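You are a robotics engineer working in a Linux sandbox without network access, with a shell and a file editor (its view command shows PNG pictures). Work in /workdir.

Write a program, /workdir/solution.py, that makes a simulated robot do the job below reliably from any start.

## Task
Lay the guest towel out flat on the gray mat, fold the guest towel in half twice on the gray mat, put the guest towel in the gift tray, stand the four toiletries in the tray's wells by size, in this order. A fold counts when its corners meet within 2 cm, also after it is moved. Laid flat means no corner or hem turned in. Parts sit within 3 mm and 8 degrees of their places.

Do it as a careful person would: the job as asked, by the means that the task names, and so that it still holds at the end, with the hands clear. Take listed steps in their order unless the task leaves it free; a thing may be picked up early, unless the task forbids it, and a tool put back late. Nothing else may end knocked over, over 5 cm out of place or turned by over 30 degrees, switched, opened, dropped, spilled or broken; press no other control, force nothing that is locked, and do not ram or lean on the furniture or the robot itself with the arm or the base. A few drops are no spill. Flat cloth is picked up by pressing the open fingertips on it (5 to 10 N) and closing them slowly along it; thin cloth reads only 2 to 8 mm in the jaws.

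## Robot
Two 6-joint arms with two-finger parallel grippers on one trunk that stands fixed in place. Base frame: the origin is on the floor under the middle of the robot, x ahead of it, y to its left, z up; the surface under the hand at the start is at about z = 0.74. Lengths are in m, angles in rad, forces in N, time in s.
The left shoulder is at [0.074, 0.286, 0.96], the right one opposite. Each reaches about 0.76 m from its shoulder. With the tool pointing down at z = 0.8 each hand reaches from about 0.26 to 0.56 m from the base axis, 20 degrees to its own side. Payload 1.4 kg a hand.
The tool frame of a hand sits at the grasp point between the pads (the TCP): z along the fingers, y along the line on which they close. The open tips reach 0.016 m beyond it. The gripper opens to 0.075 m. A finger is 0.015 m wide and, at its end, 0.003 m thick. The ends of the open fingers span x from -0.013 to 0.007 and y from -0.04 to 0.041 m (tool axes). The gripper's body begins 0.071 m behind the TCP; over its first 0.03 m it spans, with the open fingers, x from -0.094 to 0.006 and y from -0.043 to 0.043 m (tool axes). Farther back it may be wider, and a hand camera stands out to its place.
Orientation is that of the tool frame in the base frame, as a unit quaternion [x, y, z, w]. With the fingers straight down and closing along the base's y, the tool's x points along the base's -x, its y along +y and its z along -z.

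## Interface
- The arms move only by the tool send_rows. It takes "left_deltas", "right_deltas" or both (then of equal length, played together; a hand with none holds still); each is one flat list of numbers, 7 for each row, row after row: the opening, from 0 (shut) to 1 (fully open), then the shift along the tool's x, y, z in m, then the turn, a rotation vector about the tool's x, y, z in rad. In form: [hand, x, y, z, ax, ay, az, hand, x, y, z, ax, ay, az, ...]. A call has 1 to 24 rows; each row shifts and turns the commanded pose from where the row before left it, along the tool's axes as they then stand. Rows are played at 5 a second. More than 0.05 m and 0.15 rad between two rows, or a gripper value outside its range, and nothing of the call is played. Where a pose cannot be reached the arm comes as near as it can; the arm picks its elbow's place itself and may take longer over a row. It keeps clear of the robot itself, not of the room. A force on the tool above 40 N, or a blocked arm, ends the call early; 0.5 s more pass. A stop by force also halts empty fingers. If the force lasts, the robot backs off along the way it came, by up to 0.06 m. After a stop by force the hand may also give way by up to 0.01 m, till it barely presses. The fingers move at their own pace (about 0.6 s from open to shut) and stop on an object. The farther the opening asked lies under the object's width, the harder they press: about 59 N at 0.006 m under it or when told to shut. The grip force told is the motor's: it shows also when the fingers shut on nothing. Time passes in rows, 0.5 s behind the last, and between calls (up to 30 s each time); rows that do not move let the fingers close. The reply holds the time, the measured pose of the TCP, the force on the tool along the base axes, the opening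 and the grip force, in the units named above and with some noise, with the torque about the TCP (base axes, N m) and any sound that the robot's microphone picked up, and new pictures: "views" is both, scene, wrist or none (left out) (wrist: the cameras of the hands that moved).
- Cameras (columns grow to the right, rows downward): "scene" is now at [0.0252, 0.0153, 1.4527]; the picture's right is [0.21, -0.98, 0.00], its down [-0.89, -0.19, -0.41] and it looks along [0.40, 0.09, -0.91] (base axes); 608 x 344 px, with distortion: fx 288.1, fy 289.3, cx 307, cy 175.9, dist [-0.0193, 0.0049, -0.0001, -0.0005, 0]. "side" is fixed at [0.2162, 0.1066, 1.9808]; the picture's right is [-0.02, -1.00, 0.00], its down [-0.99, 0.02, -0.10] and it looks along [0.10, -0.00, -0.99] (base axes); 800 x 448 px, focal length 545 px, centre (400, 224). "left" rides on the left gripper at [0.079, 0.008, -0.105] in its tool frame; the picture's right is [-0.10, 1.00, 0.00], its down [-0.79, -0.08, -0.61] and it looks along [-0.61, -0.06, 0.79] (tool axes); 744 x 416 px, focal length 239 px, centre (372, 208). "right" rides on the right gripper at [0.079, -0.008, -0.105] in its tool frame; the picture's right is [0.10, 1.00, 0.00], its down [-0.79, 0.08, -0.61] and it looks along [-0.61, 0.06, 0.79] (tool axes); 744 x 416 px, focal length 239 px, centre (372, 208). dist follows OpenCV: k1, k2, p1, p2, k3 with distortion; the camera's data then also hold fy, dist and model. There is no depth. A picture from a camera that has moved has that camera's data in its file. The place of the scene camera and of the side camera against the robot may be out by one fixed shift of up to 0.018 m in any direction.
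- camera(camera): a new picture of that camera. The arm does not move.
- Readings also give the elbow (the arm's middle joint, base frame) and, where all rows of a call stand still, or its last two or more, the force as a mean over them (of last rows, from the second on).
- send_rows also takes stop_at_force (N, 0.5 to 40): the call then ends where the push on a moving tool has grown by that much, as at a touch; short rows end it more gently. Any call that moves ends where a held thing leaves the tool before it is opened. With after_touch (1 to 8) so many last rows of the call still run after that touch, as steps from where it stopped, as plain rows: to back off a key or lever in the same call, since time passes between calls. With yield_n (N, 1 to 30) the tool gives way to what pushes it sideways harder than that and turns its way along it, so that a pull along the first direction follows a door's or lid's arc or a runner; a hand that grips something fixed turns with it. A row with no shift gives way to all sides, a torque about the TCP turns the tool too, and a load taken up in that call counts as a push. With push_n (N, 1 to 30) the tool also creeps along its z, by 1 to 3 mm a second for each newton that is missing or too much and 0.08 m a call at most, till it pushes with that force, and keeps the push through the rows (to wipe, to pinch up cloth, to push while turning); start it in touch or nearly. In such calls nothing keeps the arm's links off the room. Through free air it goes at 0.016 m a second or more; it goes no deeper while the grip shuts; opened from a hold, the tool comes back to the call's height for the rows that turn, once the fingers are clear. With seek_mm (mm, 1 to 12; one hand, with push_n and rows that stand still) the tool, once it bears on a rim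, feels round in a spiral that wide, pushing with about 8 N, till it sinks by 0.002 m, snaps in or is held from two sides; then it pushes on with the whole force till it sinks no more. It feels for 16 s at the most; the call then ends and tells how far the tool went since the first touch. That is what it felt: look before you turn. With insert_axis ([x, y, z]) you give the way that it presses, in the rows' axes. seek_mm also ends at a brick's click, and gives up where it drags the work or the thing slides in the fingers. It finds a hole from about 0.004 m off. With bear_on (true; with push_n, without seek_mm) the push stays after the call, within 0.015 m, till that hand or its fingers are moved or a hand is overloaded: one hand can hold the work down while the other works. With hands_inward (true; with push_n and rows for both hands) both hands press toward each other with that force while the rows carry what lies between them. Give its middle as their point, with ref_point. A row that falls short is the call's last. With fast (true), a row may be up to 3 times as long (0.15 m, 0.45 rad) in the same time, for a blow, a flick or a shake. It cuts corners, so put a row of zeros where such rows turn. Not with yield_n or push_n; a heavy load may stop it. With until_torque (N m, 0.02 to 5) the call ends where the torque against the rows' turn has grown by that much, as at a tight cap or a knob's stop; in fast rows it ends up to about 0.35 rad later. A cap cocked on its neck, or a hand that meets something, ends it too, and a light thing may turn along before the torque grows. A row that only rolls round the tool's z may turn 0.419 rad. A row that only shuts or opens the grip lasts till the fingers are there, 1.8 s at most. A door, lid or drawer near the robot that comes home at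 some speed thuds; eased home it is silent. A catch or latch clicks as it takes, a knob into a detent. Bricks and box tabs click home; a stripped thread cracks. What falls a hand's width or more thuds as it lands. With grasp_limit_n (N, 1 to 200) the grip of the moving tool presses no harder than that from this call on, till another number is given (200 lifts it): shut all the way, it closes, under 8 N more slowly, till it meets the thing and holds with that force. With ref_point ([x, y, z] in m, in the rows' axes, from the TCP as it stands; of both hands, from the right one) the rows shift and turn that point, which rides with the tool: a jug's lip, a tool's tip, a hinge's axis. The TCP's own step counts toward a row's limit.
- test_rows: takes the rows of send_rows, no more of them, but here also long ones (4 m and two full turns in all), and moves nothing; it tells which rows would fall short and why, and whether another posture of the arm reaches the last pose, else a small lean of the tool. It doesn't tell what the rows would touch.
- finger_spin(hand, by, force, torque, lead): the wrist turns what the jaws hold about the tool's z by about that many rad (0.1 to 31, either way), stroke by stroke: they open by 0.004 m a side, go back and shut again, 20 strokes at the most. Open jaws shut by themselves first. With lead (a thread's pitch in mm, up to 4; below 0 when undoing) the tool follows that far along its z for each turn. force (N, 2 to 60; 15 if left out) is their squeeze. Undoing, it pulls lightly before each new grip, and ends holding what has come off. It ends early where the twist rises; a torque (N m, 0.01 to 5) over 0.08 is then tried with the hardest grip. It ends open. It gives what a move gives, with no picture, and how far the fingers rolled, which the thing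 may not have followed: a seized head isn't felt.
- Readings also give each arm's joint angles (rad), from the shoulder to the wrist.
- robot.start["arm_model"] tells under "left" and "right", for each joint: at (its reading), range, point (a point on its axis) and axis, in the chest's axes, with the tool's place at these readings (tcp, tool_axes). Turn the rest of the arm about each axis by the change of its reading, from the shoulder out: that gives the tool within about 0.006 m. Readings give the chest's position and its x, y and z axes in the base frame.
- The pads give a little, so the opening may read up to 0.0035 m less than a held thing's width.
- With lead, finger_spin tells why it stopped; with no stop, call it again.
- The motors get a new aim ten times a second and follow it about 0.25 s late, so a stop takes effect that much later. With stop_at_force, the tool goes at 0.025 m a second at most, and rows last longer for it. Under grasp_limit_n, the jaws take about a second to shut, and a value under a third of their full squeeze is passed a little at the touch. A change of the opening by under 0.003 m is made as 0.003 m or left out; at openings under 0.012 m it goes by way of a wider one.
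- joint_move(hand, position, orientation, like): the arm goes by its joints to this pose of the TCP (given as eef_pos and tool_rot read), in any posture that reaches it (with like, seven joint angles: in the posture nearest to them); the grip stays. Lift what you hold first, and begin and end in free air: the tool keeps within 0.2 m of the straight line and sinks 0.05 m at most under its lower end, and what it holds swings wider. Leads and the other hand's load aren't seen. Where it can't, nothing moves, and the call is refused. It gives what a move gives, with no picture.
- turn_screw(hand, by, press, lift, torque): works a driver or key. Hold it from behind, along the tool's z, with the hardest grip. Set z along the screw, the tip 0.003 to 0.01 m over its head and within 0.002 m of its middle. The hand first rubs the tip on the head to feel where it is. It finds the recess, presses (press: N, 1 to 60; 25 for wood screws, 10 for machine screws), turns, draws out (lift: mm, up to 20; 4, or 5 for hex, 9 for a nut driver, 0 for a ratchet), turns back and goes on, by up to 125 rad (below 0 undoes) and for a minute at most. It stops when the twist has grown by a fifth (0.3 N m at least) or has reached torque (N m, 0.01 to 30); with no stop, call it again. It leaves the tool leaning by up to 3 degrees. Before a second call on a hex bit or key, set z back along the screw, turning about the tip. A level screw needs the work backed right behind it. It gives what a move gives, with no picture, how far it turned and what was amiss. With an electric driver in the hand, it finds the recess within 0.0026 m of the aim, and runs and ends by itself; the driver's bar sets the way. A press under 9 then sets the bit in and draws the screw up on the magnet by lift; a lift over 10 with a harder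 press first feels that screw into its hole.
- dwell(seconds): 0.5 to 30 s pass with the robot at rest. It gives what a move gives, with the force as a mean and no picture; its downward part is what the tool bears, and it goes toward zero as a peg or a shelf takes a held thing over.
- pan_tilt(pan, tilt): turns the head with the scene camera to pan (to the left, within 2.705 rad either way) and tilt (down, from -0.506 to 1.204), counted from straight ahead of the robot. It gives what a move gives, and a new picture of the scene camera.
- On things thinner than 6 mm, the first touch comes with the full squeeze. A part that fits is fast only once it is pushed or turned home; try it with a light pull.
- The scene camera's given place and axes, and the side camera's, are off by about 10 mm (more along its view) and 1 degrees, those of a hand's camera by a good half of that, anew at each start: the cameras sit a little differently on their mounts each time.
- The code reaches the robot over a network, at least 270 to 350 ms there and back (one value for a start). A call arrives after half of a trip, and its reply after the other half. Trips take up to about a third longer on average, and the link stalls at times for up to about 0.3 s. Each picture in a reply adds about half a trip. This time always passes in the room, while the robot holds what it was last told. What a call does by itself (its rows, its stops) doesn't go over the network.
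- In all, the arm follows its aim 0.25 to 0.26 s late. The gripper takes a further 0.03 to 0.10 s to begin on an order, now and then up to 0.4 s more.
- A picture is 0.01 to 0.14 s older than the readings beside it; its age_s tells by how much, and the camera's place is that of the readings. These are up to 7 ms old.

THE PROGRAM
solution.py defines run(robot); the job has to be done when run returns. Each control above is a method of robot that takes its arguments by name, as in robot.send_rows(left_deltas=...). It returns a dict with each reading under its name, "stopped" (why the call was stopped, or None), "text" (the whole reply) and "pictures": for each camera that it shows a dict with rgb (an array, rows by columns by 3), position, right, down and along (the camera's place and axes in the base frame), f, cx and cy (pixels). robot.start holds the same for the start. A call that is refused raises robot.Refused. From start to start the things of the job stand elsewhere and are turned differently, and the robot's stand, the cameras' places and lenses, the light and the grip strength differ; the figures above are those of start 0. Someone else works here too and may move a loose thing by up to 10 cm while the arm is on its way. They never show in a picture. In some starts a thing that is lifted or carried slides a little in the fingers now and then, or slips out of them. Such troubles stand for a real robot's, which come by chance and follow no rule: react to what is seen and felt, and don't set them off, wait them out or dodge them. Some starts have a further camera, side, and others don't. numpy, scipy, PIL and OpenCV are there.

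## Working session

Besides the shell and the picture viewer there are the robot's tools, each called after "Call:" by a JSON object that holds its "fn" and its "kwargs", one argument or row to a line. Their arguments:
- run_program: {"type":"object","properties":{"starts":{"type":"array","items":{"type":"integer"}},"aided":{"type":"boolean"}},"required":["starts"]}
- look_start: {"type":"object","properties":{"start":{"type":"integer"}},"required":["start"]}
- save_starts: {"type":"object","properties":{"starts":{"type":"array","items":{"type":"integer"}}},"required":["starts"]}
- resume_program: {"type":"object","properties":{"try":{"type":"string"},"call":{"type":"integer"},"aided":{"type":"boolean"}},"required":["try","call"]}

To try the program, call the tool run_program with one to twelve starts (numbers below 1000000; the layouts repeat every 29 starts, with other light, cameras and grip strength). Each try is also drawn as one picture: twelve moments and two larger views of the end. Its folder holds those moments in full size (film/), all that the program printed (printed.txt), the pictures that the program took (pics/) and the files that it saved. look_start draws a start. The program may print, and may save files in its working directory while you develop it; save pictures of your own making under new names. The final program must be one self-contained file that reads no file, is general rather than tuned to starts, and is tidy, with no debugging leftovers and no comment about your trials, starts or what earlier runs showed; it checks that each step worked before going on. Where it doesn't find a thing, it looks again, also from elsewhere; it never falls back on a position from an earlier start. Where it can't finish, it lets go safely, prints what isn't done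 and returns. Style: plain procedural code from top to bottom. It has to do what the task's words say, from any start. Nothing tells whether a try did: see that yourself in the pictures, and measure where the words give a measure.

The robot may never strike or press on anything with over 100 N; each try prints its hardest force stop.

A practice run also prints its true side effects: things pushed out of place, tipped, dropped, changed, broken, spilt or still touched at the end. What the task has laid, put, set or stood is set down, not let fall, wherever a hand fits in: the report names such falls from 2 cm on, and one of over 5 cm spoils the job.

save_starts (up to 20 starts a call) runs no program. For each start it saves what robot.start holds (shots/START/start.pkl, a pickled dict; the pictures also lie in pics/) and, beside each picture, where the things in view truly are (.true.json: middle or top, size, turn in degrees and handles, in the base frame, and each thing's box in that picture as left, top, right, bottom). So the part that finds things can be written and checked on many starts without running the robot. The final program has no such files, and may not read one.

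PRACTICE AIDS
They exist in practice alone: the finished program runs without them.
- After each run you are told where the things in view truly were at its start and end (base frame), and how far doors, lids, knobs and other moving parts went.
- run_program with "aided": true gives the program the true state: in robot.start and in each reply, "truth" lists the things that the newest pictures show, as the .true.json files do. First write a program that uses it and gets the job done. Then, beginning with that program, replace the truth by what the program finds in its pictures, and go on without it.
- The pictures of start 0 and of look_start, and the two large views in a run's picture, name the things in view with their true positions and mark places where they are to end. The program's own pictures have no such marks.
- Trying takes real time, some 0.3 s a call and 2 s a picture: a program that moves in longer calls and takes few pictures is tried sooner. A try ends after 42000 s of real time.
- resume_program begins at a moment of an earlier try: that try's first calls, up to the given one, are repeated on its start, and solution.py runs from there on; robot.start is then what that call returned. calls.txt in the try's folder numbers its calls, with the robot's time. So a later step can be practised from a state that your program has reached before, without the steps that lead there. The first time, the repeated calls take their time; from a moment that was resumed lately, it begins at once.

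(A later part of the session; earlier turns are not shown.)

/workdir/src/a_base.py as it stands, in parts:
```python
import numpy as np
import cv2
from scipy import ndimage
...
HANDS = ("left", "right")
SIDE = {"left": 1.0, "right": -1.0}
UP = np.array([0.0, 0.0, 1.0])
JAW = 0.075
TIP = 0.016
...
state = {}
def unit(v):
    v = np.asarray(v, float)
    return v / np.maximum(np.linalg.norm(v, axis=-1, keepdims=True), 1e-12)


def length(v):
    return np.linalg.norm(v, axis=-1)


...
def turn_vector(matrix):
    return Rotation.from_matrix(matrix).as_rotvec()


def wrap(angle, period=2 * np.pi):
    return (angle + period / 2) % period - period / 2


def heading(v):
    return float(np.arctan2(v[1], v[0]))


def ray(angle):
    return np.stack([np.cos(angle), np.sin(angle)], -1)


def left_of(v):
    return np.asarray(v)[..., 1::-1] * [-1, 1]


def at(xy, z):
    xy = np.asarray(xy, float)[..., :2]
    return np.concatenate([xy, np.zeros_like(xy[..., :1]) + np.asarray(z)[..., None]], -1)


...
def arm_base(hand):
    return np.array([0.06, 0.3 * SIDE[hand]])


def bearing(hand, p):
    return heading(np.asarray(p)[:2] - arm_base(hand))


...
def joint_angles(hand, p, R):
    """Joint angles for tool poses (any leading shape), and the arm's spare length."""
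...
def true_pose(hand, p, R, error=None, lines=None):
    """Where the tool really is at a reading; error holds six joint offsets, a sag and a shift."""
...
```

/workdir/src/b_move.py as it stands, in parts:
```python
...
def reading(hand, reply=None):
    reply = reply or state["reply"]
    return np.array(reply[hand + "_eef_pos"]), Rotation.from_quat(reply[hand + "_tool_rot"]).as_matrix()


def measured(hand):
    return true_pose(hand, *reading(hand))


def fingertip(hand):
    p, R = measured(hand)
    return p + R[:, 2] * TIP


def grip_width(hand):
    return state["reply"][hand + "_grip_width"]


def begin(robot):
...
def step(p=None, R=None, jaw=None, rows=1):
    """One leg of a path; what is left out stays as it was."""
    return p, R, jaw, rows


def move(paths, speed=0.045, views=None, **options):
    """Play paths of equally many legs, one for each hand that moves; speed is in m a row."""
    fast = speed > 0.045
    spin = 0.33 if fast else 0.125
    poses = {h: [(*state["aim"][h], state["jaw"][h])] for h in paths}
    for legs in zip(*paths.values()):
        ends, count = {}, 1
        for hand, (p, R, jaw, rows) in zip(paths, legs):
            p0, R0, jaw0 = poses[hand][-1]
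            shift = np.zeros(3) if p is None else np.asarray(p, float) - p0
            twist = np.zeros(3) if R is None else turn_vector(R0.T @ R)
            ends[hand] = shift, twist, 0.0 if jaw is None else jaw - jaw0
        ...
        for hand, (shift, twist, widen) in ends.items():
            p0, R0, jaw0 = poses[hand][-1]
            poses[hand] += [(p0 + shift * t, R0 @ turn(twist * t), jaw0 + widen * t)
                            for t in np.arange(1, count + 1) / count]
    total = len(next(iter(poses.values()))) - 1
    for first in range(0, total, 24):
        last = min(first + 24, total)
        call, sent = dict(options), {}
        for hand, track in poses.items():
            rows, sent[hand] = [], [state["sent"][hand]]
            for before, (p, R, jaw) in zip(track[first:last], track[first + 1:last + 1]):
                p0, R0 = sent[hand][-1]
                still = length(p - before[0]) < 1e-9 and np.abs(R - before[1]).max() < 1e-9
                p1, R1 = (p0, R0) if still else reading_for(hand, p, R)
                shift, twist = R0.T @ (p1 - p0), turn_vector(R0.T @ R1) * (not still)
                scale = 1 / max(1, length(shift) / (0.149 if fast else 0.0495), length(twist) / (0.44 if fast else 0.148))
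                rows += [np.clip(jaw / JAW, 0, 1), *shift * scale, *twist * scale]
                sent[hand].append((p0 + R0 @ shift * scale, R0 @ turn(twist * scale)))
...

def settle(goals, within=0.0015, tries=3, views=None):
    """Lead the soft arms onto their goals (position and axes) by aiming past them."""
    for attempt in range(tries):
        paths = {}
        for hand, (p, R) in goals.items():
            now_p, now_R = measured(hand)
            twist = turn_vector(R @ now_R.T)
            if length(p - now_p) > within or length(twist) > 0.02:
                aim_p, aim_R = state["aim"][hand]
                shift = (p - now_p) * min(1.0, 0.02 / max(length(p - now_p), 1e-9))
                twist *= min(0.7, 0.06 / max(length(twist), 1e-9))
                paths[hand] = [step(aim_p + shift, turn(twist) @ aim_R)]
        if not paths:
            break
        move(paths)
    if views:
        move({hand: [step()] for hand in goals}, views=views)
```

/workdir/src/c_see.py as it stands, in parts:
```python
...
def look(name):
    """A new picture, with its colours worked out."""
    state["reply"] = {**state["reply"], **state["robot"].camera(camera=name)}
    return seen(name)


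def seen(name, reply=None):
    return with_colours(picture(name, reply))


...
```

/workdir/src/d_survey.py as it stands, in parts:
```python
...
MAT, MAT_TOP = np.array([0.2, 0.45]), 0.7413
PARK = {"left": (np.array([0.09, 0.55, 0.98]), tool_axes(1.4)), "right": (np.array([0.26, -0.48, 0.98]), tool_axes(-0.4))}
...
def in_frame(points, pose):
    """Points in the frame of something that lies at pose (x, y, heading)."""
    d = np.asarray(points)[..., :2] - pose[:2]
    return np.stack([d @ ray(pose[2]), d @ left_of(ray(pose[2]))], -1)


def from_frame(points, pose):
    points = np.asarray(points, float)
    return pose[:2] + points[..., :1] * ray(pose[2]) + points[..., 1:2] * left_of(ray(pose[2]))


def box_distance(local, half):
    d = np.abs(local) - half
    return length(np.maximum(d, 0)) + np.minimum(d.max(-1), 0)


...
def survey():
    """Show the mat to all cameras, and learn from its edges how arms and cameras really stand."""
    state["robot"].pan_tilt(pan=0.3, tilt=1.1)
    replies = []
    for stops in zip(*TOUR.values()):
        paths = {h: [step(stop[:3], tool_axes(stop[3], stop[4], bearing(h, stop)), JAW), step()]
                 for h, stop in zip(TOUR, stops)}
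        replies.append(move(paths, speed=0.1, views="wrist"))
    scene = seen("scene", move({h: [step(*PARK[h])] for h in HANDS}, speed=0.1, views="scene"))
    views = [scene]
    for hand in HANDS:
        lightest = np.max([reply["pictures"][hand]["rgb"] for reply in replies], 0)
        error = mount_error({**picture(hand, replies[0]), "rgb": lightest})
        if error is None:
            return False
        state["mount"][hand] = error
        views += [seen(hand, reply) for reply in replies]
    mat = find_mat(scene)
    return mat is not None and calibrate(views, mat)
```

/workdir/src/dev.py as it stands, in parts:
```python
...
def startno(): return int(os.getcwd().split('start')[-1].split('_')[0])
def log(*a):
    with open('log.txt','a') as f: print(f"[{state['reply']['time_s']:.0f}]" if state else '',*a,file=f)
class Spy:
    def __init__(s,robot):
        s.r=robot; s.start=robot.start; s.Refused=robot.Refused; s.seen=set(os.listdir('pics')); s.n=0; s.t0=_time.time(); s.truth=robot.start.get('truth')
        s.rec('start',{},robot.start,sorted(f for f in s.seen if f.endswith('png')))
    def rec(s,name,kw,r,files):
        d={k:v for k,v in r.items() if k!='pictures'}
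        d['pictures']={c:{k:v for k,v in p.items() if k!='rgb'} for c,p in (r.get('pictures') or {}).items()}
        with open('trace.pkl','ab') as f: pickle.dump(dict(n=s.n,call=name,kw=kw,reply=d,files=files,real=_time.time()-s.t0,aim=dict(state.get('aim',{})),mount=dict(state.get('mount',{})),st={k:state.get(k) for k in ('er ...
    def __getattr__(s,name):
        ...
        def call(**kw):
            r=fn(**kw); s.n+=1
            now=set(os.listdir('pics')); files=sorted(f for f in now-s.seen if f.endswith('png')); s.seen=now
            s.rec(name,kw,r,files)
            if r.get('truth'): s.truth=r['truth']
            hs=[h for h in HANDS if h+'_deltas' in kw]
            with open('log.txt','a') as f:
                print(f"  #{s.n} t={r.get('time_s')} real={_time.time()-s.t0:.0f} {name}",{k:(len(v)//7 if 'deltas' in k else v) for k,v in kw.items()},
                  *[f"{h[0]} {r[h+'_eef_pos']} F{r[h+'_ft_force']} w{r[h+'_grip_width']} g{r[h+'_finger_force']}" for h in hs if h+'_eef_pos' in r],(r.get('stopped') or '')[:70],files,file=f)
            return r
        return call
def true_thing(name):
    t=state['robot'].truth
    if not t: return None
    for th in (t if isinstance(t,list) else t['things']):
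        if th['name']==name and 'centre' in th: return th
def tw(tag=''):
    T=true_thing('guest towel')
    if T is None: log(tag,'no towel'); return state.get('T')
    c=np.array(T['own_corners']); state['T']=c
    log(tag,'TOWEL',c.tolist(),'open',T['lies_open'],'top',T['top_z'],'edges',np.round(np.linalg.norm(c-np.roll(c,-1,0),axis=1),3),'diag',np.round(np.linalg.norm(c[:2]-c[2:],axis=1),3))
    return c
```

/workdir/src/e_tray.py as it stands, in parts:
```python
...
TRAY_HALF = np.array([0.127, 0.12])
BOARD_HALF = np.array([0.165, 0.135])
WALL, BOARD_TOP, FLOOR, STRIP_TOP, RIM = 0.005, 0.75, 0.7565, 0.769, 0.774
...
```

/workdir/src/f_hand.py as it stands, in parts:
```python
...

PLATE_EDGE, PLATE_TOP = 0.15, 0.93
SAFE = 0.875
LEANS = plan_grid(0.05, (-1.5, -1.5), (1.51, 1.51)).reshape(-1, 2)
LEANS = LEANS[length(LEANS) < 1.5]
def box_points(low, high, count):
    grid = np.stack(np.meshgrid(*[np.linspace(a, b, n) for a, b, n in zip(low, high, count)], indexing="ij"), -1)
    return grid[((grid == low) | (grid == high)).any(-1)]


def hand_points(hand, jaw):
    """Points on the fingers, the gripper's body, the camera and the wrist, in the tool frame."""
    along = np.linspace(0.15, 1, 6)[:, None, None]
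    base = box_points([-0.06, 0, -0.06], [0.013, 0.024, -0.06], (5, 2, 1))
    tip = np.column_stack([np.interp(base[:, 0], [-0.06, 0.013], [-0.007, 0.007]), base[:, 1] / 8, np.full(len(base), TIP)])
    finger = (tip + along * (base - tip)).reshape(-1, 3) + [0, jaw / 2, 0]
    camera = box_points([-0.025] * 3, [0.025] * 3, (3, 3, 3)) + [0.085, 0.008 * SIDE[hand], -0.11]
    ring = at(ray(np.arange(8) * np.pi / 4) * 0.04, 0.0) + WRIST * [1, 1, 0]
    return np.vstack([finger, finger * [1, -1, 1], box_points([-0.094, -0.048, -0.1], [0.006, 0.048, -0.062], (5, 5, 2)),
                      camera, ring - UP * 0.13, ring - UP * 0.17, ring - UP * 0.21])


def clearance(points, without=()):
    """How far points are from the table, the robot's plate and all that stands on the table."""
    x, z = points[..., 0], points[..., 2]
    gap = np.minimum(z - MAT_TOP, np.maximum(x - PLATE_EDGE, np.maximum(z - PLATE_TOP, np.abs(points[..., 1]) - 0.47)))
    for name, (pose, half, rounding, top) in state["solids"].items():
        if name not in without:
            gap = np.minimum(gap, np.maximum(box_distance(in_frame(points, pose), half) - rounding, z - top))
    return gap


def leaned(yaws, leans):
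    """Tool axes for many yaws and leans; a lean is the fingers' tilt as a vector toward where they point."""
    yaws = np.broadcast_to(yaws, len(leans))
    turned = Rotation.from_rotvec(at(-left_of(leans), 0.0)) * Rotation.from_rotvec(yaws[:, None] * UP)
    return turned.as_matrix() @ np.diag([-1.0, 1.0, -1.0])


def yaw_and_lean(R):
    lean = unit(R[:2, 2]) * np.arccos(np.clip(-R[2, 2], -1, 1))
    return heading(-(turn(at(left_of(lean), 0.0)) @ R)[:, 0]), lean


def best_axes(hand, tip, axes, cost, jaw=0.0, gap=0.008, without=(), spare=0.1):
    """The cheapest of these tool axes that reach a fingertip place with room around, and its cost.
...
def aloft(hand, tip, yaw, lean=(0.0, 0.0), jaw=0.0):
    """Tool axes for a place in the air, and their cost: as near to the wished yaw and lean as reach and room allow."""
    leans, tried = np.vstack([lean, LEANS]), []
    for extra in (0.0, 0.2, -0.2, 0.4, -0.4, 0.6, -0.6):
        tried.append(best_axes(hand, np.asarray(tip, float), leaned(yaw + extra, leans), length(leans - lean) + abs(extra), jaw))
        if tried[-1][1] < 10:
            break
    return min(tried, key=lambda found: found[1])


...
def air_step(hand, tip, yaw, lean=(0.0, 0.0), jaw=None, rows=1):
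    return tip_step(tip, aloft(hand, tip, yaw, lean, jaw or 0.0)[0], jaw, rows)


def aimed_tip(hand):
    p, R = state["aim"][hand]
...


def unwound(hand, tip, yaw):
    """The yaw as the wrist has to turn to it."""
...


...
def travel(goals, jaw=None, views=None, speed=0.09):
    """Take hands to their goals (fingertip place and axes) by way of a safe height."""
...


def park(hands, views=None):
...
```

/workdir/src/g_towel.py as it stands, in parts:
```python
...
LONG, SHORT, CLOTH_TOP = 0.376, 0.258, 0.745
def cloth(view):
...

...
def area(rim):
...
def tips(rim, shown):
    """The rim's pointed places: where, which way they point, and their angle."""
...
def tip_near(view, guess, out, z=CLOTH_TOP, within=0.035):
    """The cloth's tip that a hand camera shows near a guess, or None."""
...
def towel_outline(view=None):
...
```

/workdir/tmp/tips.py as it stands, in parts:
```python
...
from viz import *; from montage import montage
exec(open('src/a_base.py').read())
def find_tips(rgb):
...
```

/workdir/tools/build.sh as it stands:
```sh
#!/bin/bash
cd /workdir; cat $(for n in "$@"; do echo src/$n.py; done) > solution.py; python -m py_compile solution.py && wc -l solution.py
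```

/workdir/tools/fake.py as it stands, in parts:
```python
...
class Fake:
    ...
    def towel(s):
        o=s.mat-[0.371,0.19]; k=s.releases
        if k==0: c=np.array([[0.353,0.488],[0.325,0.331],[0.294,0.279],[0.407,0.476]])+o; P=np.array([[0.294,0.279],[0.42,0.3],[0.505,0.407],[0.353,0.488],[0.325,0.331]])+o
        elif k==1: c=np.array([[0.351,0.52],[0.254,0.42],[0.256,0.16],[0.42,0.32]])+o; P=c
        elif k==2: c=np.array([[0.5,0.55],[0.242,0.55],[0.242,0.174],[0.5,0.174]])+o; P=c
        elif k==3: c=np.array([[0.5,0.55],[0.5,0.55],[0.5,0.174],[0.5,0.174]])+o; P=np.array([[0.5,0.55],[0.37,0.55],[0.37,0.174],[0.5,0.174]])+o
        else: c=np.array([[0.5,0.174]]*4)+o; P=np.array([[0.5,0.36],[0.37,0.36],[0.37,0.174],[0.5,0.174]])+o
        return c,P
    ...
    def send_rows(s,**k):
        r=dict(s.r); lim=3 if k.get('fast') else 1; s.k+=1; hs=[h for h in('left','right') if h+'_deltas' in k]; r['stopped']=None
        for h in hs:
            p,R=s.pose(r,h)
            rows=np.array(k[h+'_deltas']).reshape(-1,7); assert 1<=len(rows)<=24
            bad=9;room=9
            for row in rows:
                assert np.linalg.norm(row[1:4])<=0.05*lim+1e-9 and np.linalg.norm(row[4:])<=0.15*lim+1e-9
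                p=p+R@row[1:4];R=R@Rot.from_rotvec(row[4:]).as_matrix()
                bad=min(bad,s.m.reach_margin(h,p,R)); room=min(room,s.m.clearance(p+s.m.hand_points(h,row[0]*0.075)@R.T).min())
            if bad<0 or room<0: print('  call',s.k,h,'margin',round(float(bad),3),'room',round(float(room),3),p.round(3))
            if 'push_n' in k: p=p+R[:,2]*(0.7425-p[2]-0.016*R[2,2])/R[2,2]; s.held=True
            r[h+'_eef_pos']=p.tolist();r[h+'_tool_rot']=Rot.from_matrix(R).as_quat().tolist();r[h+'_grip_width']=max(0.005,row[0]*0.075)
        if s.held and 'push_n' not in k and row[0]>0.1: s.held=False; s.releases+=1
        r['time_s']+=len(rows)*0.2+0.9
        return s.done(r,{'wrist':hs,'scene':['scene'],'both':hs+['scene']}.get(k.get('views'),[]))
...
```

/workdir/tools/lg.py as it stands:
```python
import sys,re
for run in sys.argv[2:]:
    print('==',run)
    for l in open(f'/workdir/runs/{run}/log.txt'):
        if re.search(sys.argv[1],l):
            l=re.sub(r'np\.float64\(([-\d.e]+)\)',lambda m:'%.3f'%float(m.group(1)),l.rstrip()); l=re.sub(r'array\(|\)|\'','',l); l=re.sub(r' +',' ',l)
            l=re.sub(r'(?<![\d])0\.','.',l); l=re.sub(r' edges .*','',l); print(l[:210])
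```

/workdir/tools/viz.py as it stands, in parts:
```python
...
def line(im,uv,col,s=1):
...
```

```bash
cd /workdir; python tools/lg.py 'area|laid|released|hung2' 006_start312 006_start219 | cut -c1-200
python - <<'E'
s=open('src/b_move.py').read()
old=s[s.index("        for hand, track in poses.items():\n            state[\"sent\"][hand] = sent[hand][-1]"):s.index("def settle")]
new='''        short = {h: int(row) for h, row in re.findall(r"(left|right) hand out of reach.*?row (\\d+)", reply["text"])}
        played = min(short.values(), default=last - first)
        for hand, track in poses.items():
            state["sent"][hand] = sent[hand][played]
            state["aim"][hand], state["jaw"][hand] = track[first + played][:2], track[first + played][2]
            p, R = reading(hand)
            if reply["stopped"] or hand in short or "push_n" in options or length(p - sent[hand][played][0]) > 0.03:
                row = np.argmin([length(q - p) + 0.1 * length(turn_vector(R.T @ Q)) - 1e-6 * k
                                 for k, (q, Q) in enumerate(sent[hand])])
                state["sent"][hand] = p, R if hand in short or reply["stopped"] else sent[hand][row][1]
                state["aim"][hand] = true_pose(hand, *state["sent"][hand])
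                if reply["stopped"]:
                    state["jaw"][hand] = track[first + max(row, 1)][2]
        if reply["stopped"] or short:
            return False
    return True


'''
s=s.replace(old,new).replace('speed is in m a row."""','speed is in m a row.\n\n    Returns whether they were played to their end."""')
open('src/b_move.py','w').write(s)
s=open('src/a_base.py').read()
s=s.replace("import numpy as np\n","import re\n\nimport numpy as np\n",1)
open('src/a_base.py','w').write(s)
s=open('src/d_survey.py').read()
s=s.replace('''        replies.append(move(paths, speed=0.1, views="wrist"))
    scene = seen("scene", move({h: [step(*PARK[h])] for h in HANDS}, speed=0.1, views="scene"))
''','''        if not move(paths, speed=0.1, views="wrist"):
            return False
        replies.append(state["reply"])
    move({h: [step(*PARK[h])] for h in HANDS}, speed=0.1)
    scene = look("scene")
''')
open('src/d_survey.py','w').write(s)
s=open('src/f_hand.py').read()
s=s.replace("PLATE_EDGE, PLATE_TOP = 0.15, 0.93","PLATE_EDGE, PLATE_TOP, PLATE_HALF = 0.16, 0.875, 0.45")
s=s.replace("np.abs(points[..., 1]) - 0.47)","np.abs(points[..., 1]) - PLATE_HALF)")
s=s.replace("box_points([-0.094, -0.048, -0.1], [0.006, 0.048, -0.062], (5, 5, 2))","box_points([-0.1, -0.058, -0.105], [0.012, 0.058, -0.062], (5, 5, 2))")
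open('src/f_hand.py','w').write(s)
s=open('src/dev.py').read()
s=s.replace("s.truth=robot.start.get('truth')\n","s.truth=robot.start.get('truth'); s.known={}; s.note(s.truth)\n")
s=s.replace("    def rec(s","    def note(s,t):\n        for th in (t if isinstance(t,list) else t['things']) if t else []:\n            if 'centre' in th: s.known[th['name']]=th\n    def rec(s")
s=s.replace("s.truth=r['truth']\n","s.truth=r['truth']; s.note(s.truth)\n")
s=s[:s.index("def true_thing")]+"def true_thing(name): return state['robot'].known.get(name)\n"+s[s.index("def tw("):]
s=s.replace("(r.get('stopped') or '')[:70]","(r.get('stopped') or '')[:90],['NOTE '+l[:170] for l in r['text'].split('\\n') if 'out of reach' in l or 'leant' in l or 'sound' in l or 'thud' in l] or ''")
open('src/dev.py','w').write(s)
E
cat >> src/g_towel.py <<'E'


def flat_corners(rim, shown):
    """The four corners, anticlockwise, if the rim is that of the towel lying flat."""
    found = sorted(sorted(tips(rim, shown), key=lambda t: t["angle"])[:4], key=lambda t: t["index"])
    if len(found) < 4 or not shown.all():
        return None
    corners = np.array([t["at"] for t in found])
    sides = np.sort(length(corners - np.roll(corners, 1, 0)))
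    square = all(abs(t["angle"] - np.pi / 2) < 0.3 for t in found)
    whole = area(rim) > 0.95 * LONG * SHORT and np.abs(sides - [SHORT, SHORT, LONG, LONG]).max() < 0.018
    return corners if square and whole else None


def long_hems(rim, found):
    """Pairs of tips that a long hem may join, the likeliest first."""
    pairs = []
    for a in found:
        for b in found:
            span = length(b["at"] - a["at"])
            if LONG - 0.05 < span < LONG + 0.025:
                between = np.roll(rim, -a["index"], 0)[:(b["index"] - a["index"]) % len(rim)]
                bend = np.abs((between - a["at"]) @ left_of(b["at"] - a["at"]) / span).max()
                blunt = max(a["angle"], b["angle"], 1.7) - 1.7
                pairs.append((abs(span - LONG) / 0.05 + bend / 0.04 + blunt / 0.4, a, b))
    return sorted((pair for pair in pairs if pair[0] < 1.6), key=lambda pair: pair[0])
E
cat > src/h_cloth.py <<'E'

# ---------------------------------------------------------------- handling the towel

def pinch_axes(hand, spot, yaw, jaw, inward=(0.0, 0.0), play=0.5, z=MAT_TOP, without=()):
    """Axes for a pinch, and their cost: near the yaw, with both fingertips about level."""
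    turns, tilts, cants = (a.ravel() for a in np.meshgrid(
        np.linspace(-play, play, 9), np.arange(-0.8, 0.81, 0.05), np.linspace(-0.16, 0.16, 5), indexing="ij"))
    forward = ray(yaw + turns)
    leans = forward * tilts[:, None] + left_of(forward) * cants[:, None] + inward
    cost = np.abs(tilts) + 1.5 * np.abs(turns) + 3 * np.abs(cants)
    return best_axes(hand, at(spot, z + 0.003), leaned(yaw + turns, leans), cost, jaw, 0.012, without, 0.2)


def job_axes(hand, job):
    return pinch_axes(hand, job["at"] + job["offset"], job["yaw"], job["jaw"], job["inward"], job["play"])


def holding(hand):
    return grip_width(hand) > 0.0012


def tip_job(hand, tip, inset=0.026):
    """A pinch across a tip's middle line."""
    jobs = [dict(at=tip["at"], out=tip["out"], offset=-tip["out"] * inset, yaw=heading(tip["out"]) + half, jaw=0.04,
                 inward=np.zeros(2), z=CLOTH_TOP, play=0.4, aim=True) for half in (0.0, np.pi)]
    return min(jobs, key=lambda job: job_axes(hand, job)[1] + 0.3 * abs(wrap(job["yaw"] - bearing(hand, tip["at"]))))


def hem_job(corner, across, along, depth=0.025, side=0.016, jaw=0.035):
    """A pinch on a hem beside a corner; across and along point from the corner into the cloth."""
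    return dict(at=np.array(corner), out=-unit(across + along), offset=across * (depth - jaw / 2) + along * side,
                yaw=heading(across) + np.pi / 2, jaw=jaw, inward=across * 0.08, z=CLOTH_TOP, play=0.5, aim=True)


def pinch_once(jobs, push):
    axes = {h: job_axes(h, job)[0] for h, job in jobs.items()}
    hover = {h: at(job["at"] + job["offset"] + axes[h][:2, 0] * 0.02, job["z"] + 0.055) for h, job in jobs.items()}
    if not travel({h: (hover[h], aloft(h, hover[h], *yaw_and_lean(axes[h]), JAW)[0]) for h in jobs}, JAW, "wrist"):
        return
    goals, floors = {}, {}
    for hand, job in jobs.items():
        tip = tip_near(seen(hand), job["at"], job["out"], job["z"]) if job["aim"] else None
        log("servo", hand, job["at"], tip and tip["at"])
        if tip:
            job["at"] = tip["at"]
        R = job_axes(hand, job)[0]
        floors[hand] = at(job["at"] + job["offset"], job["z"] - 0.003)
        goals[hand] = floors[hand] - R[:, 2] * (TIP + 0.012 / -R[2, 2]), R
    if not move({h: [step(goals[h][0] + UP * 0.004, goals[h][1], jobs[h]["jaw"], 3)] for h in jobs}):
        return
    settle(goals, 0.002, 2)
    move({h: [step(rows=7)] for h in jobs}, push_n=push)
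    log("down", {h: fingertip(h) - floors[h] for h in jobs})
    move({h: [step(jaw=0.0, rows=4)] for h in jobs}, push_n=push)
    for hand, job in jobs.items():
        job["met"], job["held_yaw"] = fingertip(hand), yaw_and_lean(measured(hand)[1])[0]
        log("met", hand, job["met"] - floors[hand], np.round(yaw_and_lean(measured(hand)[1])[1], 2))
    move({h: [air_step(h, aimed_tip(h) + UP * 0.025, *yaw_and_lean(state["aim"][h][1]), 0.0, 2)] for h in jobs}, views="wrist")
    log("held", {h: grip_width(h) for h in jobs})


def pinch(jobs):
    """Pinch up the cloth. A job tells a tip (at, out, z), the offset from it, and the hand's yaw, jaw and lean inward.

    Returns whether all hands hold cloth; each job learns where its tip was and where the fingers met."""
    for push in (6.0, 9.0):
        empty = {h: job for h, job in jobs.items() if not ("met" in job and holding(h) and state["jaw"][h] == 0)}
        if empty:
            pinch_once(empty, push)
        for job in empty.values():
            job["offset"] = job["offset"] - job["out"] * 0.004 * ("met" in job and push == 6.0)
    return all("met" in job and holding(h) and state["jaw"][h] == 0 for h, job in jobs.items())


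def let_go(hands, jaw=0.04, back=0.0):
    move({h: [step(jaw=jaw)] for h in hands})
    move({h: [air_step(h, aimed_tip(h) + UP * 0.05 + back, *yaw_and_lean(state["aim"][h][1]), jaw, 3)] for h in hands}, views="wrist")


def work_place():
    """Where the flat towel lies best for both hands: the middle of its near hem, and the heading across it."""
    mat, best = state["mat"], (np.inf, None)
    for v in np.arange(-0.12, 0.25, 0.01):
        for u in np.arange(-MAT[0] + 0.02, MAT[0] - SHORT - 0.005, 0.01):
            pose = np.append(from_frame([u, v], mat), mat[2])
            rim = from_frame(box_points([0, -LONG / 2, 0], [SHORT, LONG / 2, 0], (9, 9, 1))[:, :2], pose)
            room = min(box_distance(in_frame(rim, p), half).min() - rounding for p, half, rounding, _ in state["solids"].values())
            corner = from_frame([0.0, -LONG / 2], pose)
            cost = 3 * length(corner - arm_base("right"))
            if room < 0.035 or rim[:, 0].min() < PLATE_EDGE + 0.085 or cost > best[0]:
                continue
            cost += max(pinch_axes("right", corner + ray(mat[2] + np.pi / 2) * shift, mat[2] + np.pi / 2, 0.04)[1] for shift in (0.0, 0.02))
            if cost < best[0]:
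                best = cost, pose
    log("place", best)
    return best[1]
E
cat > src/x2.py <<'E'

def truth_solids():
    t,b=true_thing('gift tray'),true_thing('black prep board')
    if t: state['solids']['tray']=(np.array([*t['centre'][:2],np.radians(t['yaw'])]),TRAY_HALF,0,RIM)
    state['solids']['board']=(np.array([*b['centre'][:2],np.radians(b['yaw']+90)]) if b else state['mat']+[-0.01,-0.28,0],BOARD_HALF,0,BOARD_TOP)
    for k in ['hand cream pot','bath salts tube','rose oil vial','balm stick']:
        t=true_thing(k)
        if t: state['solids'][k]=(np.array([*t['centre'][:2],0]),np.zeros(2),max(t['size'][:2])/2,t['foot_top_z'][1])
def scene(tag,hands):
    if hands: park(hands)
    view=look('scene'); c=tw(tag)
    rim,shown=towel_outline(view)
    T=tips(rim,shown); log('area',round(area(rim)/LONG/SHORT,3),'tips',[(t['at'].round(3).tolist(),round(float(t['angle']),1)) for t in T])
    return c,rim,shown,T
def play(legs,**k):
    return move({h:[l[h] for l in legs] for h in legs[0]},**k)
def hang(tip,centre,place,H,twist):
    job=tip_job('left',tip)
    if not pinch({'left':job}): log('MISS'); return let_go(['left'])
    goal=from_frame([0.05,-LONG/2+0.05],place); d=unit(goal-from_frame([0.19,LONG/2],place))
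    yaw=unwound('left',job['at'],job['held_yaw']); y2=wrap(yaw+heading(d)-heading(tip['out'])+twist+0.5)-0.5; y2=np.clip(y2,-2.1,1.0)
    log('hang',H,yaw,y2)
    a=aimed_tip('left'); top=goal-d*(H+0.03)*0.95
    if H<0.4: path=[air_step('left',at(a[:2]*0.6+top*0.4,0.745+H*0.55),yaw),air_step('left',at(top,0.745+H),(yaw+y2)/2),step(rows=2)]
    else:
        path=[air_step('left',at(centre,0.745+H*0.4),yaw),air_step('left',at(centre,0.745+H),yaw)]
        path+=[air_step('left',at(centre+(top-centre)*t,0.745+H),yaw+(y2-yaw)*t) for t in(0.33,0.66,1)]+[step(rows=3)]
    move({'left':path},speed=0.045,views='scene'); tw('hung')
    move({'left':[air_step('left',at(top+(goal-top)*t,0.755+H*z),y2) for t,z in((0.2,0.8),(0.5,0.45),(0.8,0.15),(1,0))]},speed=0.04)
    let_go(['left'],0.035)
def spread(jobs,place,span=0.335):
    if not pinch(jobs): log('MISS'); return let_go(HANDS)
    u,w=ray(place[2]),left_of(ray(place[2])); yaws={}; y0={}
    for h,j in jobs.items():
        b=bearing(h,from_frame([0,SIDE[h]*0.17],place)); y0[h]=unwound(h,j['at'],j['held_yaw'])
        yaws[h]=b+np.clip(y0[h]+wrap(heading(-u+w*SIDE[h])-heading(j['out']))-b,-1.6,1.6)
    log('spread',y0,yaws)
    def both(x,z,wd=span,rows=1): return {h:air_step(h,at(from_frame([x,SIDE[h]*wd/2],place),z),yaws[h],rows=rows) for h in HANDS}
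    mid={h:air_step(h,at(aimed_tip(h)[:2]*0.6+0.4*from_frame([0.1,SIDE[h]*span/2],place),0.9),(y0[h]+yaws[h])/2) for h in HANDS}
    ok=play([mid,both(0.12,1.03,span-0.02),both(0.17,1.04),both(0.17,1.04,rows=2)],speed=0.04,views='scene'); tw('hung2')
    log('held',{h:grip_width(h) for h in jobs},length(fingertip('left')-fingertip('right')))
    play([both(SHORT+0.05,1.02),both(SHORT+0.05,1.015,rows=2),both(SHORT+0.01,0.96),both(0.125,0.81),both(0.06,0.765),both(0.03,0.757)],speed=0.035); tw('laid')
    let_go(HANDS)
def order(c,place):
    L=in_frame(c,place)
    def pick(sx,sy): return c[np.argmax((L-L.mean(0))@np.array([sx/SHORT,sy/LONG])),:2]
    return pick(-1,1),pick(-1,-1),pick(1,1),pick(1,-1)
def run(robot):
    n=startno(); robot=Spy(robot); begin(robot); v=n//29%12
    ok=survey(); log('survey',ok,state.get('mat'),state.get('caltray'),true_thing('gift tray'))
    truth_solids()
    place=work_place(); log('variant',v); hands=[]; hangs=0
    for attempt in range(6):
        c,rim,shown,T=scene(f'look{attempt}',hands); hands=HANDS
        flat=flat_corners(rim,shown)
        if flat is not None:
            nl,nr,fl,fr=order(flat,place); u=unit(fl+fr-nl-nr); w=left_of(u)
            cost=job_axes('right',hem_job(nr,u,w))[1]; log('FLAT',cost,flat.tolist())
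            if cost<10: break
        options=[]
        for score,a,b in long_hems(rim,T):
            r,l=sorted((a,b),key=lambda t:t['at'][1])
            jobs={'left':tip_job('left',l),'right':tip_job('right',r)}
            costs=[job_axes(h,jobs[h])[1] for h in HANDS]; log('pair',round(score,2),l['at'],r['at'],costs)
            if max(costs)<10: options.append(jobs)
        if options and attempt: spread(options[0],place); continue
        if attempt==5: return
        centre=rim.mean(0)
        tip=min(T,key=lambda t:t['angle']-8*length(t['at']-centre)+job_axes('left',tip_job('left',t))[1])
        if attempt==0: tip=min(T,key=lambda t:length(t['at']-c[2,:2]))
        H,twist=[(0.33,0),(0.47,0),(0.47,-1.1),(0.47,-2.2),(0.47,-3.1),(0.33,0)][(v+hangs)%6]
        hang(tip,centre,place,H,twist); hangs+=1; hands=['left']
    else: return
    depth=(0.025,0.018,0.032,0.025)[v%4]; endz=(0.765,0.76,0.765,0.775)[v%4]
    jobs={'left':hem_job(nl,u,-w,depth),'right':hem_job(nr,u,w,depth)}
    if not pinch(jobs): return log('MISS')
    for drag in np.arange(0,max(nr[0]-0.235,0.001),0.02):
        if aloft('right',at(fr-u*(drag+0.01)+w*0.016,endz),jobs['right']['held_yaw'],jaw=0.04)[1]<0.65: break
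    log('drag',drag,'depth',depth,'endz',endz)
    start={h:j['met'][:2]-u*drag for h,j in jobs.items()}
    if drag: play([{h:air_step(h,at(start[h]+u*0.01,0.775),j['held_yaw']) for h,j in jobs.items()}],speed=0.02,views='both'); c=tw('dragged'); nl,nr,fl,fr=order(c,place)
    end={'left':fl-u*depth-w*0.016,'right':fr-u*depth+w*0.016}
    play([{h:air_step(h,at(start[h]+(end[h]-start[h])*t,z),j['held_yaw']) for h,j in jobs.items()} for t,z in((0.15,0.795),(0.35,0.825),(0.55,0.83),(0.78,0.805))],speed=0.025,views='both'); tw('over')
    goals={h:air_step(h,at(end[h],endz),j['held_yaw'])[:2] for h,j in jobs.items()}
    move({h:[step(*goals[h],rows=4)] for h in jobs}); settle(goals,0.002,2,'wrist'); tw('folded')
    log('tips',{h:fingertip(h)-at(end[h],endz) for h in jobs})
    let_go(HANDS,0.05)
    c,rim,shown,T=scene('fold1',HANDS)
    L=(c[:,:2]-c[:,:2].mean(0))@w; lc,rc=c[L>0,:2].mean(0),c[L<0,:2].mean(0)
    if (L>0).sum()!=2 or max(length(c[0]-c[1]),length(c[2]-c[3]))>0.06: return
    depth=(0.03,0.04,0.022)[v%3]; side=(0.06,0.03)[v//3%2]; log('depth',depth,'side',side)
    job=hem_job(lc,-w,-u,depth,side,depth+0.012); job['yaw']=heading(u); job['z']=0.748
    if not pinch({'left':job}): return log('MISS')
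    a=job['met'][:2]; b=rc+w*depth-u*side
    move({'left':[air_step('left',at(a+(b-a)*t,z),job['held_yaw']) for t,z in((0.12,0.81),(0.3,0.86),(0.55,0.875),(0.8,0.835))]},speed=0.025,views='both'); tw('over2')
    goal=air_step('left',at(b,0.78),job['held_yaw'])[:2]
    move({'left':[step(*goal,rows=4)]}); settle({'left':goal},0.002,2,'wrist'); tw('folded2')
    let_go(['left'],0.06)
    c,rim,shown,T=scene('fold2',['left'])
    m=c[:,:2].mean(0); hand='left'
    job=hem_job(m,w,-u,0.035,(0.06,0.03)[v%2],0.05); job['yaw']=heading(u); job['z']=0.755; job['aim']=False
    if not pinch({hand:job}): return log('MISS')
    a=job['met'][:2]
    move({hand:[air_step(hand,at(a+w*0.08,0.87),job['held_yaw']),air_step(hand,at(a+w*0.16,0.95),job['held_yaw']),step(rows=3)]},speed=0.03,views='both'); tw('carried')
    move({hand:[air_step(hand,at(a+w*0.17,0.915),job['held_yaw']),air_step(hand,at(a+w*0.08,0.84),job['held_yaw']),air_step(hand,at(a,0.76),job['held_yaw'])]},speed=0.025,views='both'); tw('set')
    let_go([hand],0.05)
    scene('moved',[hand])
E
python - <<'E'
s=open('tools/fake.py').read()
s=s.replace("r['stopped']=None\n        for h in hs","r['stopped']=None; r['text']=''\n        for h in hs")
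s=s.replace("c=np.array([[0.351,0.52],[0.254,0.42],[0.256,0.16],[0.42,0.32]])+o; P=c","c=np.array([[0.45,0.47],[0.52,0.40],[0.27,0.13],[0.28,0.38]])+o; P=c")
s=s.replace("o=s.mat-[0.371,0.19]; k=s.releases","k=s.releases; o=s.mat-[0.371,0.19] if k==0 else s.m.state['place'][:2]-[0.242,0.3 if k==1 else 0.362]")
s=s.replace("s.held=True","s.held=True")
open('tools/fake.py','w').write(s)
s=open('src/x2.py').read()
s=s.replace("place=work_place();","place=state['place']=work_place();")
open('src/x2.py','w').write(s)
E
tools/build.sh a_base b_move c_see d_survey e_tray f_hand g_towel h_cloth dev x2; python tools/fake.py 0 31 62 100 117 189 257 329 2>&1 | cut -c1-120 | tail -50
```

```text
== 006_start312
[19] area .255 tips [([.344, .223], 1.6, ([.382, .197], 2.1, ([.478, .259], 2.2, ([.478, .435], 1.1, ([.384, .443], 1.0]
[50] area .452 tips [([.25, .111], 1.4, ([.502, .369], 1.7, ([.378, .455], 1.7, ([.26, .353], 2.0]
[72] hung2 TOWEL [[.384, .447, .807], [.407, .44, 1.014], [.376, .087, 1.03], [.401, .087, .836]] open .16 top 1.051
[78] laid TOWEL [[.48, .447, .744], [.274, .445, .753], [.257, .091, .76], [.461, .072, .743]] open .82 top .762
[84] released TOWEL [[.487, .445, .745], [.24, .466, .745], [.21, .093, .747], [.457, .071, .743]] open 1.0 top .75
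[84] area .946 tips [([.21, .095], 1.6, ([.446, .075], 1.9, ([.48, .437], 1.8, ([.238, .461], 1.7]
== 006_start219
[20] area .309 tips [([.388, .201], 2.2, ([.558, .365], 1.7, ([.49, .449], 1.6, ([.39, .447], 1.0, ([.348, .229], 1.6]
[52] area .389 tips [([.25, .093], 1.4, ([.478, .379], 1.9, ([.45, .399], 2.2, ([.382, .447], 1.8]
[78] area .385 tips [([.26, .093], 1.2, ([.482, .379], 1.7, ([.38, .447], 1.8]
[113] area .39 tips [([.26, .101], 1.6, ([.482, .379], 1.7, ([.372, .447], 1.8]
[141] hung2 TOWEL [[.356, .351, .743], [.458, .117, .744], [.381, .134, 1.043], [.377, .392, 1.051]] open .18 top 1.064
[147] laid TOWEL [[.365, .338, .743], [.504, .129, .743], [.255, .131, .746], [.236, .39, .763]] open .61 top .769
[154] released TOWEL [[.361, .333, .743], [.505, .129, .743], [.245, .063, .745], [.186, .306, .745]] open .68 top .771
[154] area .675 tips [([.248, .067], 1.6, ([.51, .125], 1.8, ([.416, .369], 2.0, ([.188, .309], 1.5]
1141 solution.py
0 ok sim 129 calls 62 real 5
[11] place (np.float64(1.2315289460519607), array([ 0.2521,  0.2508, -0.0002]))
[71] drag 0.0 depth 0.025 endz 0.765
31 ok sim 132 calls 62 real 6
[11] place (np.float64(1.6741310935818887), array([ 0.2513,  0.3407, -0.001 ]))
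[74] drag 0.0 depth 0.018 endz 0.76
62 ok sim 133 calls 62 real 5
[11] place (np.float64(1.7027011495103175), array([ 0.2523,  0.3506, -0.0009]))
[75] drag 0.0 depth 0.032 endz 0.765
100 ok sim 136 calls 63 real 6
[11] place (np.float64(1.3646923585414243), array([0.2515, 0.3006, 0.0004]))
[78] drag 0.0 depth 0.025 endz 0.775
  call 14 left margin -0.396 room 0.09 [0.339 0.32  0.84 ]
117 ok sim 142 calls 65 real 6
[11] place (np.float64(1.8594066754019265), array([ 0.2522,  0.371 , -0.0009]))
[83] drag 0.02 depth 0.025 endz 0.765
  call 36 right margin 0.128 room -0.003 [0.504 0.229 0.772]
  call 37 right margin 0.138 room -0.003 [0.504 0.229 0.772]
  call 38 right margin 0.138 room -0.003 [0.504 0.229 0.772]
189 ok sim 135 calls 63 real 10
[11] place (np.float64(2.58876870397397), array([ 0.2912,  0.4105, -0.0013]))
[74] drag 0.04 depth 0.032 endz 0.765
257 ok sim 137 calls 63 real 6
[11] place (np.float64(2.198062410175096), array([ 0.2521,  0.4205, -0.001 ]))
[78] drag 0.0 depth 0.025 endz 0.765
  call 45 left margin -0.049 room 0.077 [0.431 0.598 1.088]
  call 46 left margin -0.373 room 0.151 [0.39  0.475 0.959]
  call 59 left margin -0.417 room 0.123 [0.37  0.436 0.907]
329 ok sim 152 calls 63 real 6
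[11] place (np.float64(2.224466956036075), array([ 0.2516,  0.43  , -0.0009]))
```

```bash
cd /workdir; python - <<'E'
s=open('src/f_hand.py').read()
s=s.replace("    leans, tried = np.vstack([lean, LEANS]), []\n","    yaw = bearing(hand, tip) + np.clip(wrap(yaw - bearing(hand, tip)), -ROLL, ROLL)\n    leans, tried = np.vstack([lean, LEANS]), []\n")
s=s.replace("SAFE = 0.875\n","SAFE, ROLL = 0.875, 1.85\n")
open('src/f_hand.py','w').write(s)
s=open('src/g_towel.py').read()
s=s.replace("< 0.3 for t in found","< 0.42 for t in found").replace("0.95 * LONG * SHORT","0.925 * LONG * SHORT").replace(".max() < 0.018",".max() < 0.028")
open('src/g_towel.py','w').write(s)
s=open('tools/fake.py').read()
s=s.replace("p.round(3))\n","p.round(3),s.m.joint_angles(h,p,R)[0].round(1))\n")
open('tools/fake.py','w').write(s)
E
tools/build.sh a_base b_move c_see d_survey e_tray f_hand g_towel h_cloth dev x2; python tools/fake.py 117 151 219 269 312 329 2>&1 | grep -v '^\[' | cut -c1-120 | tail -50
```

```text
1142 solution.py
117 ok sim 138 calls 64 real 5
151 ok sim 137 calls 60 real 5
219 ok sim 133 calls 62 real 4
269 ok sim 136 calls 63 real 5
312 ok sim 144 calls 61 real 5
  call 45 left margin -0.049 room 0.077 [0.431 0.598 1.088] [-0.6  0.6  0.7  1.3  1.7 -0.5]
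329 ok sim 146 calls 61 real 5
```

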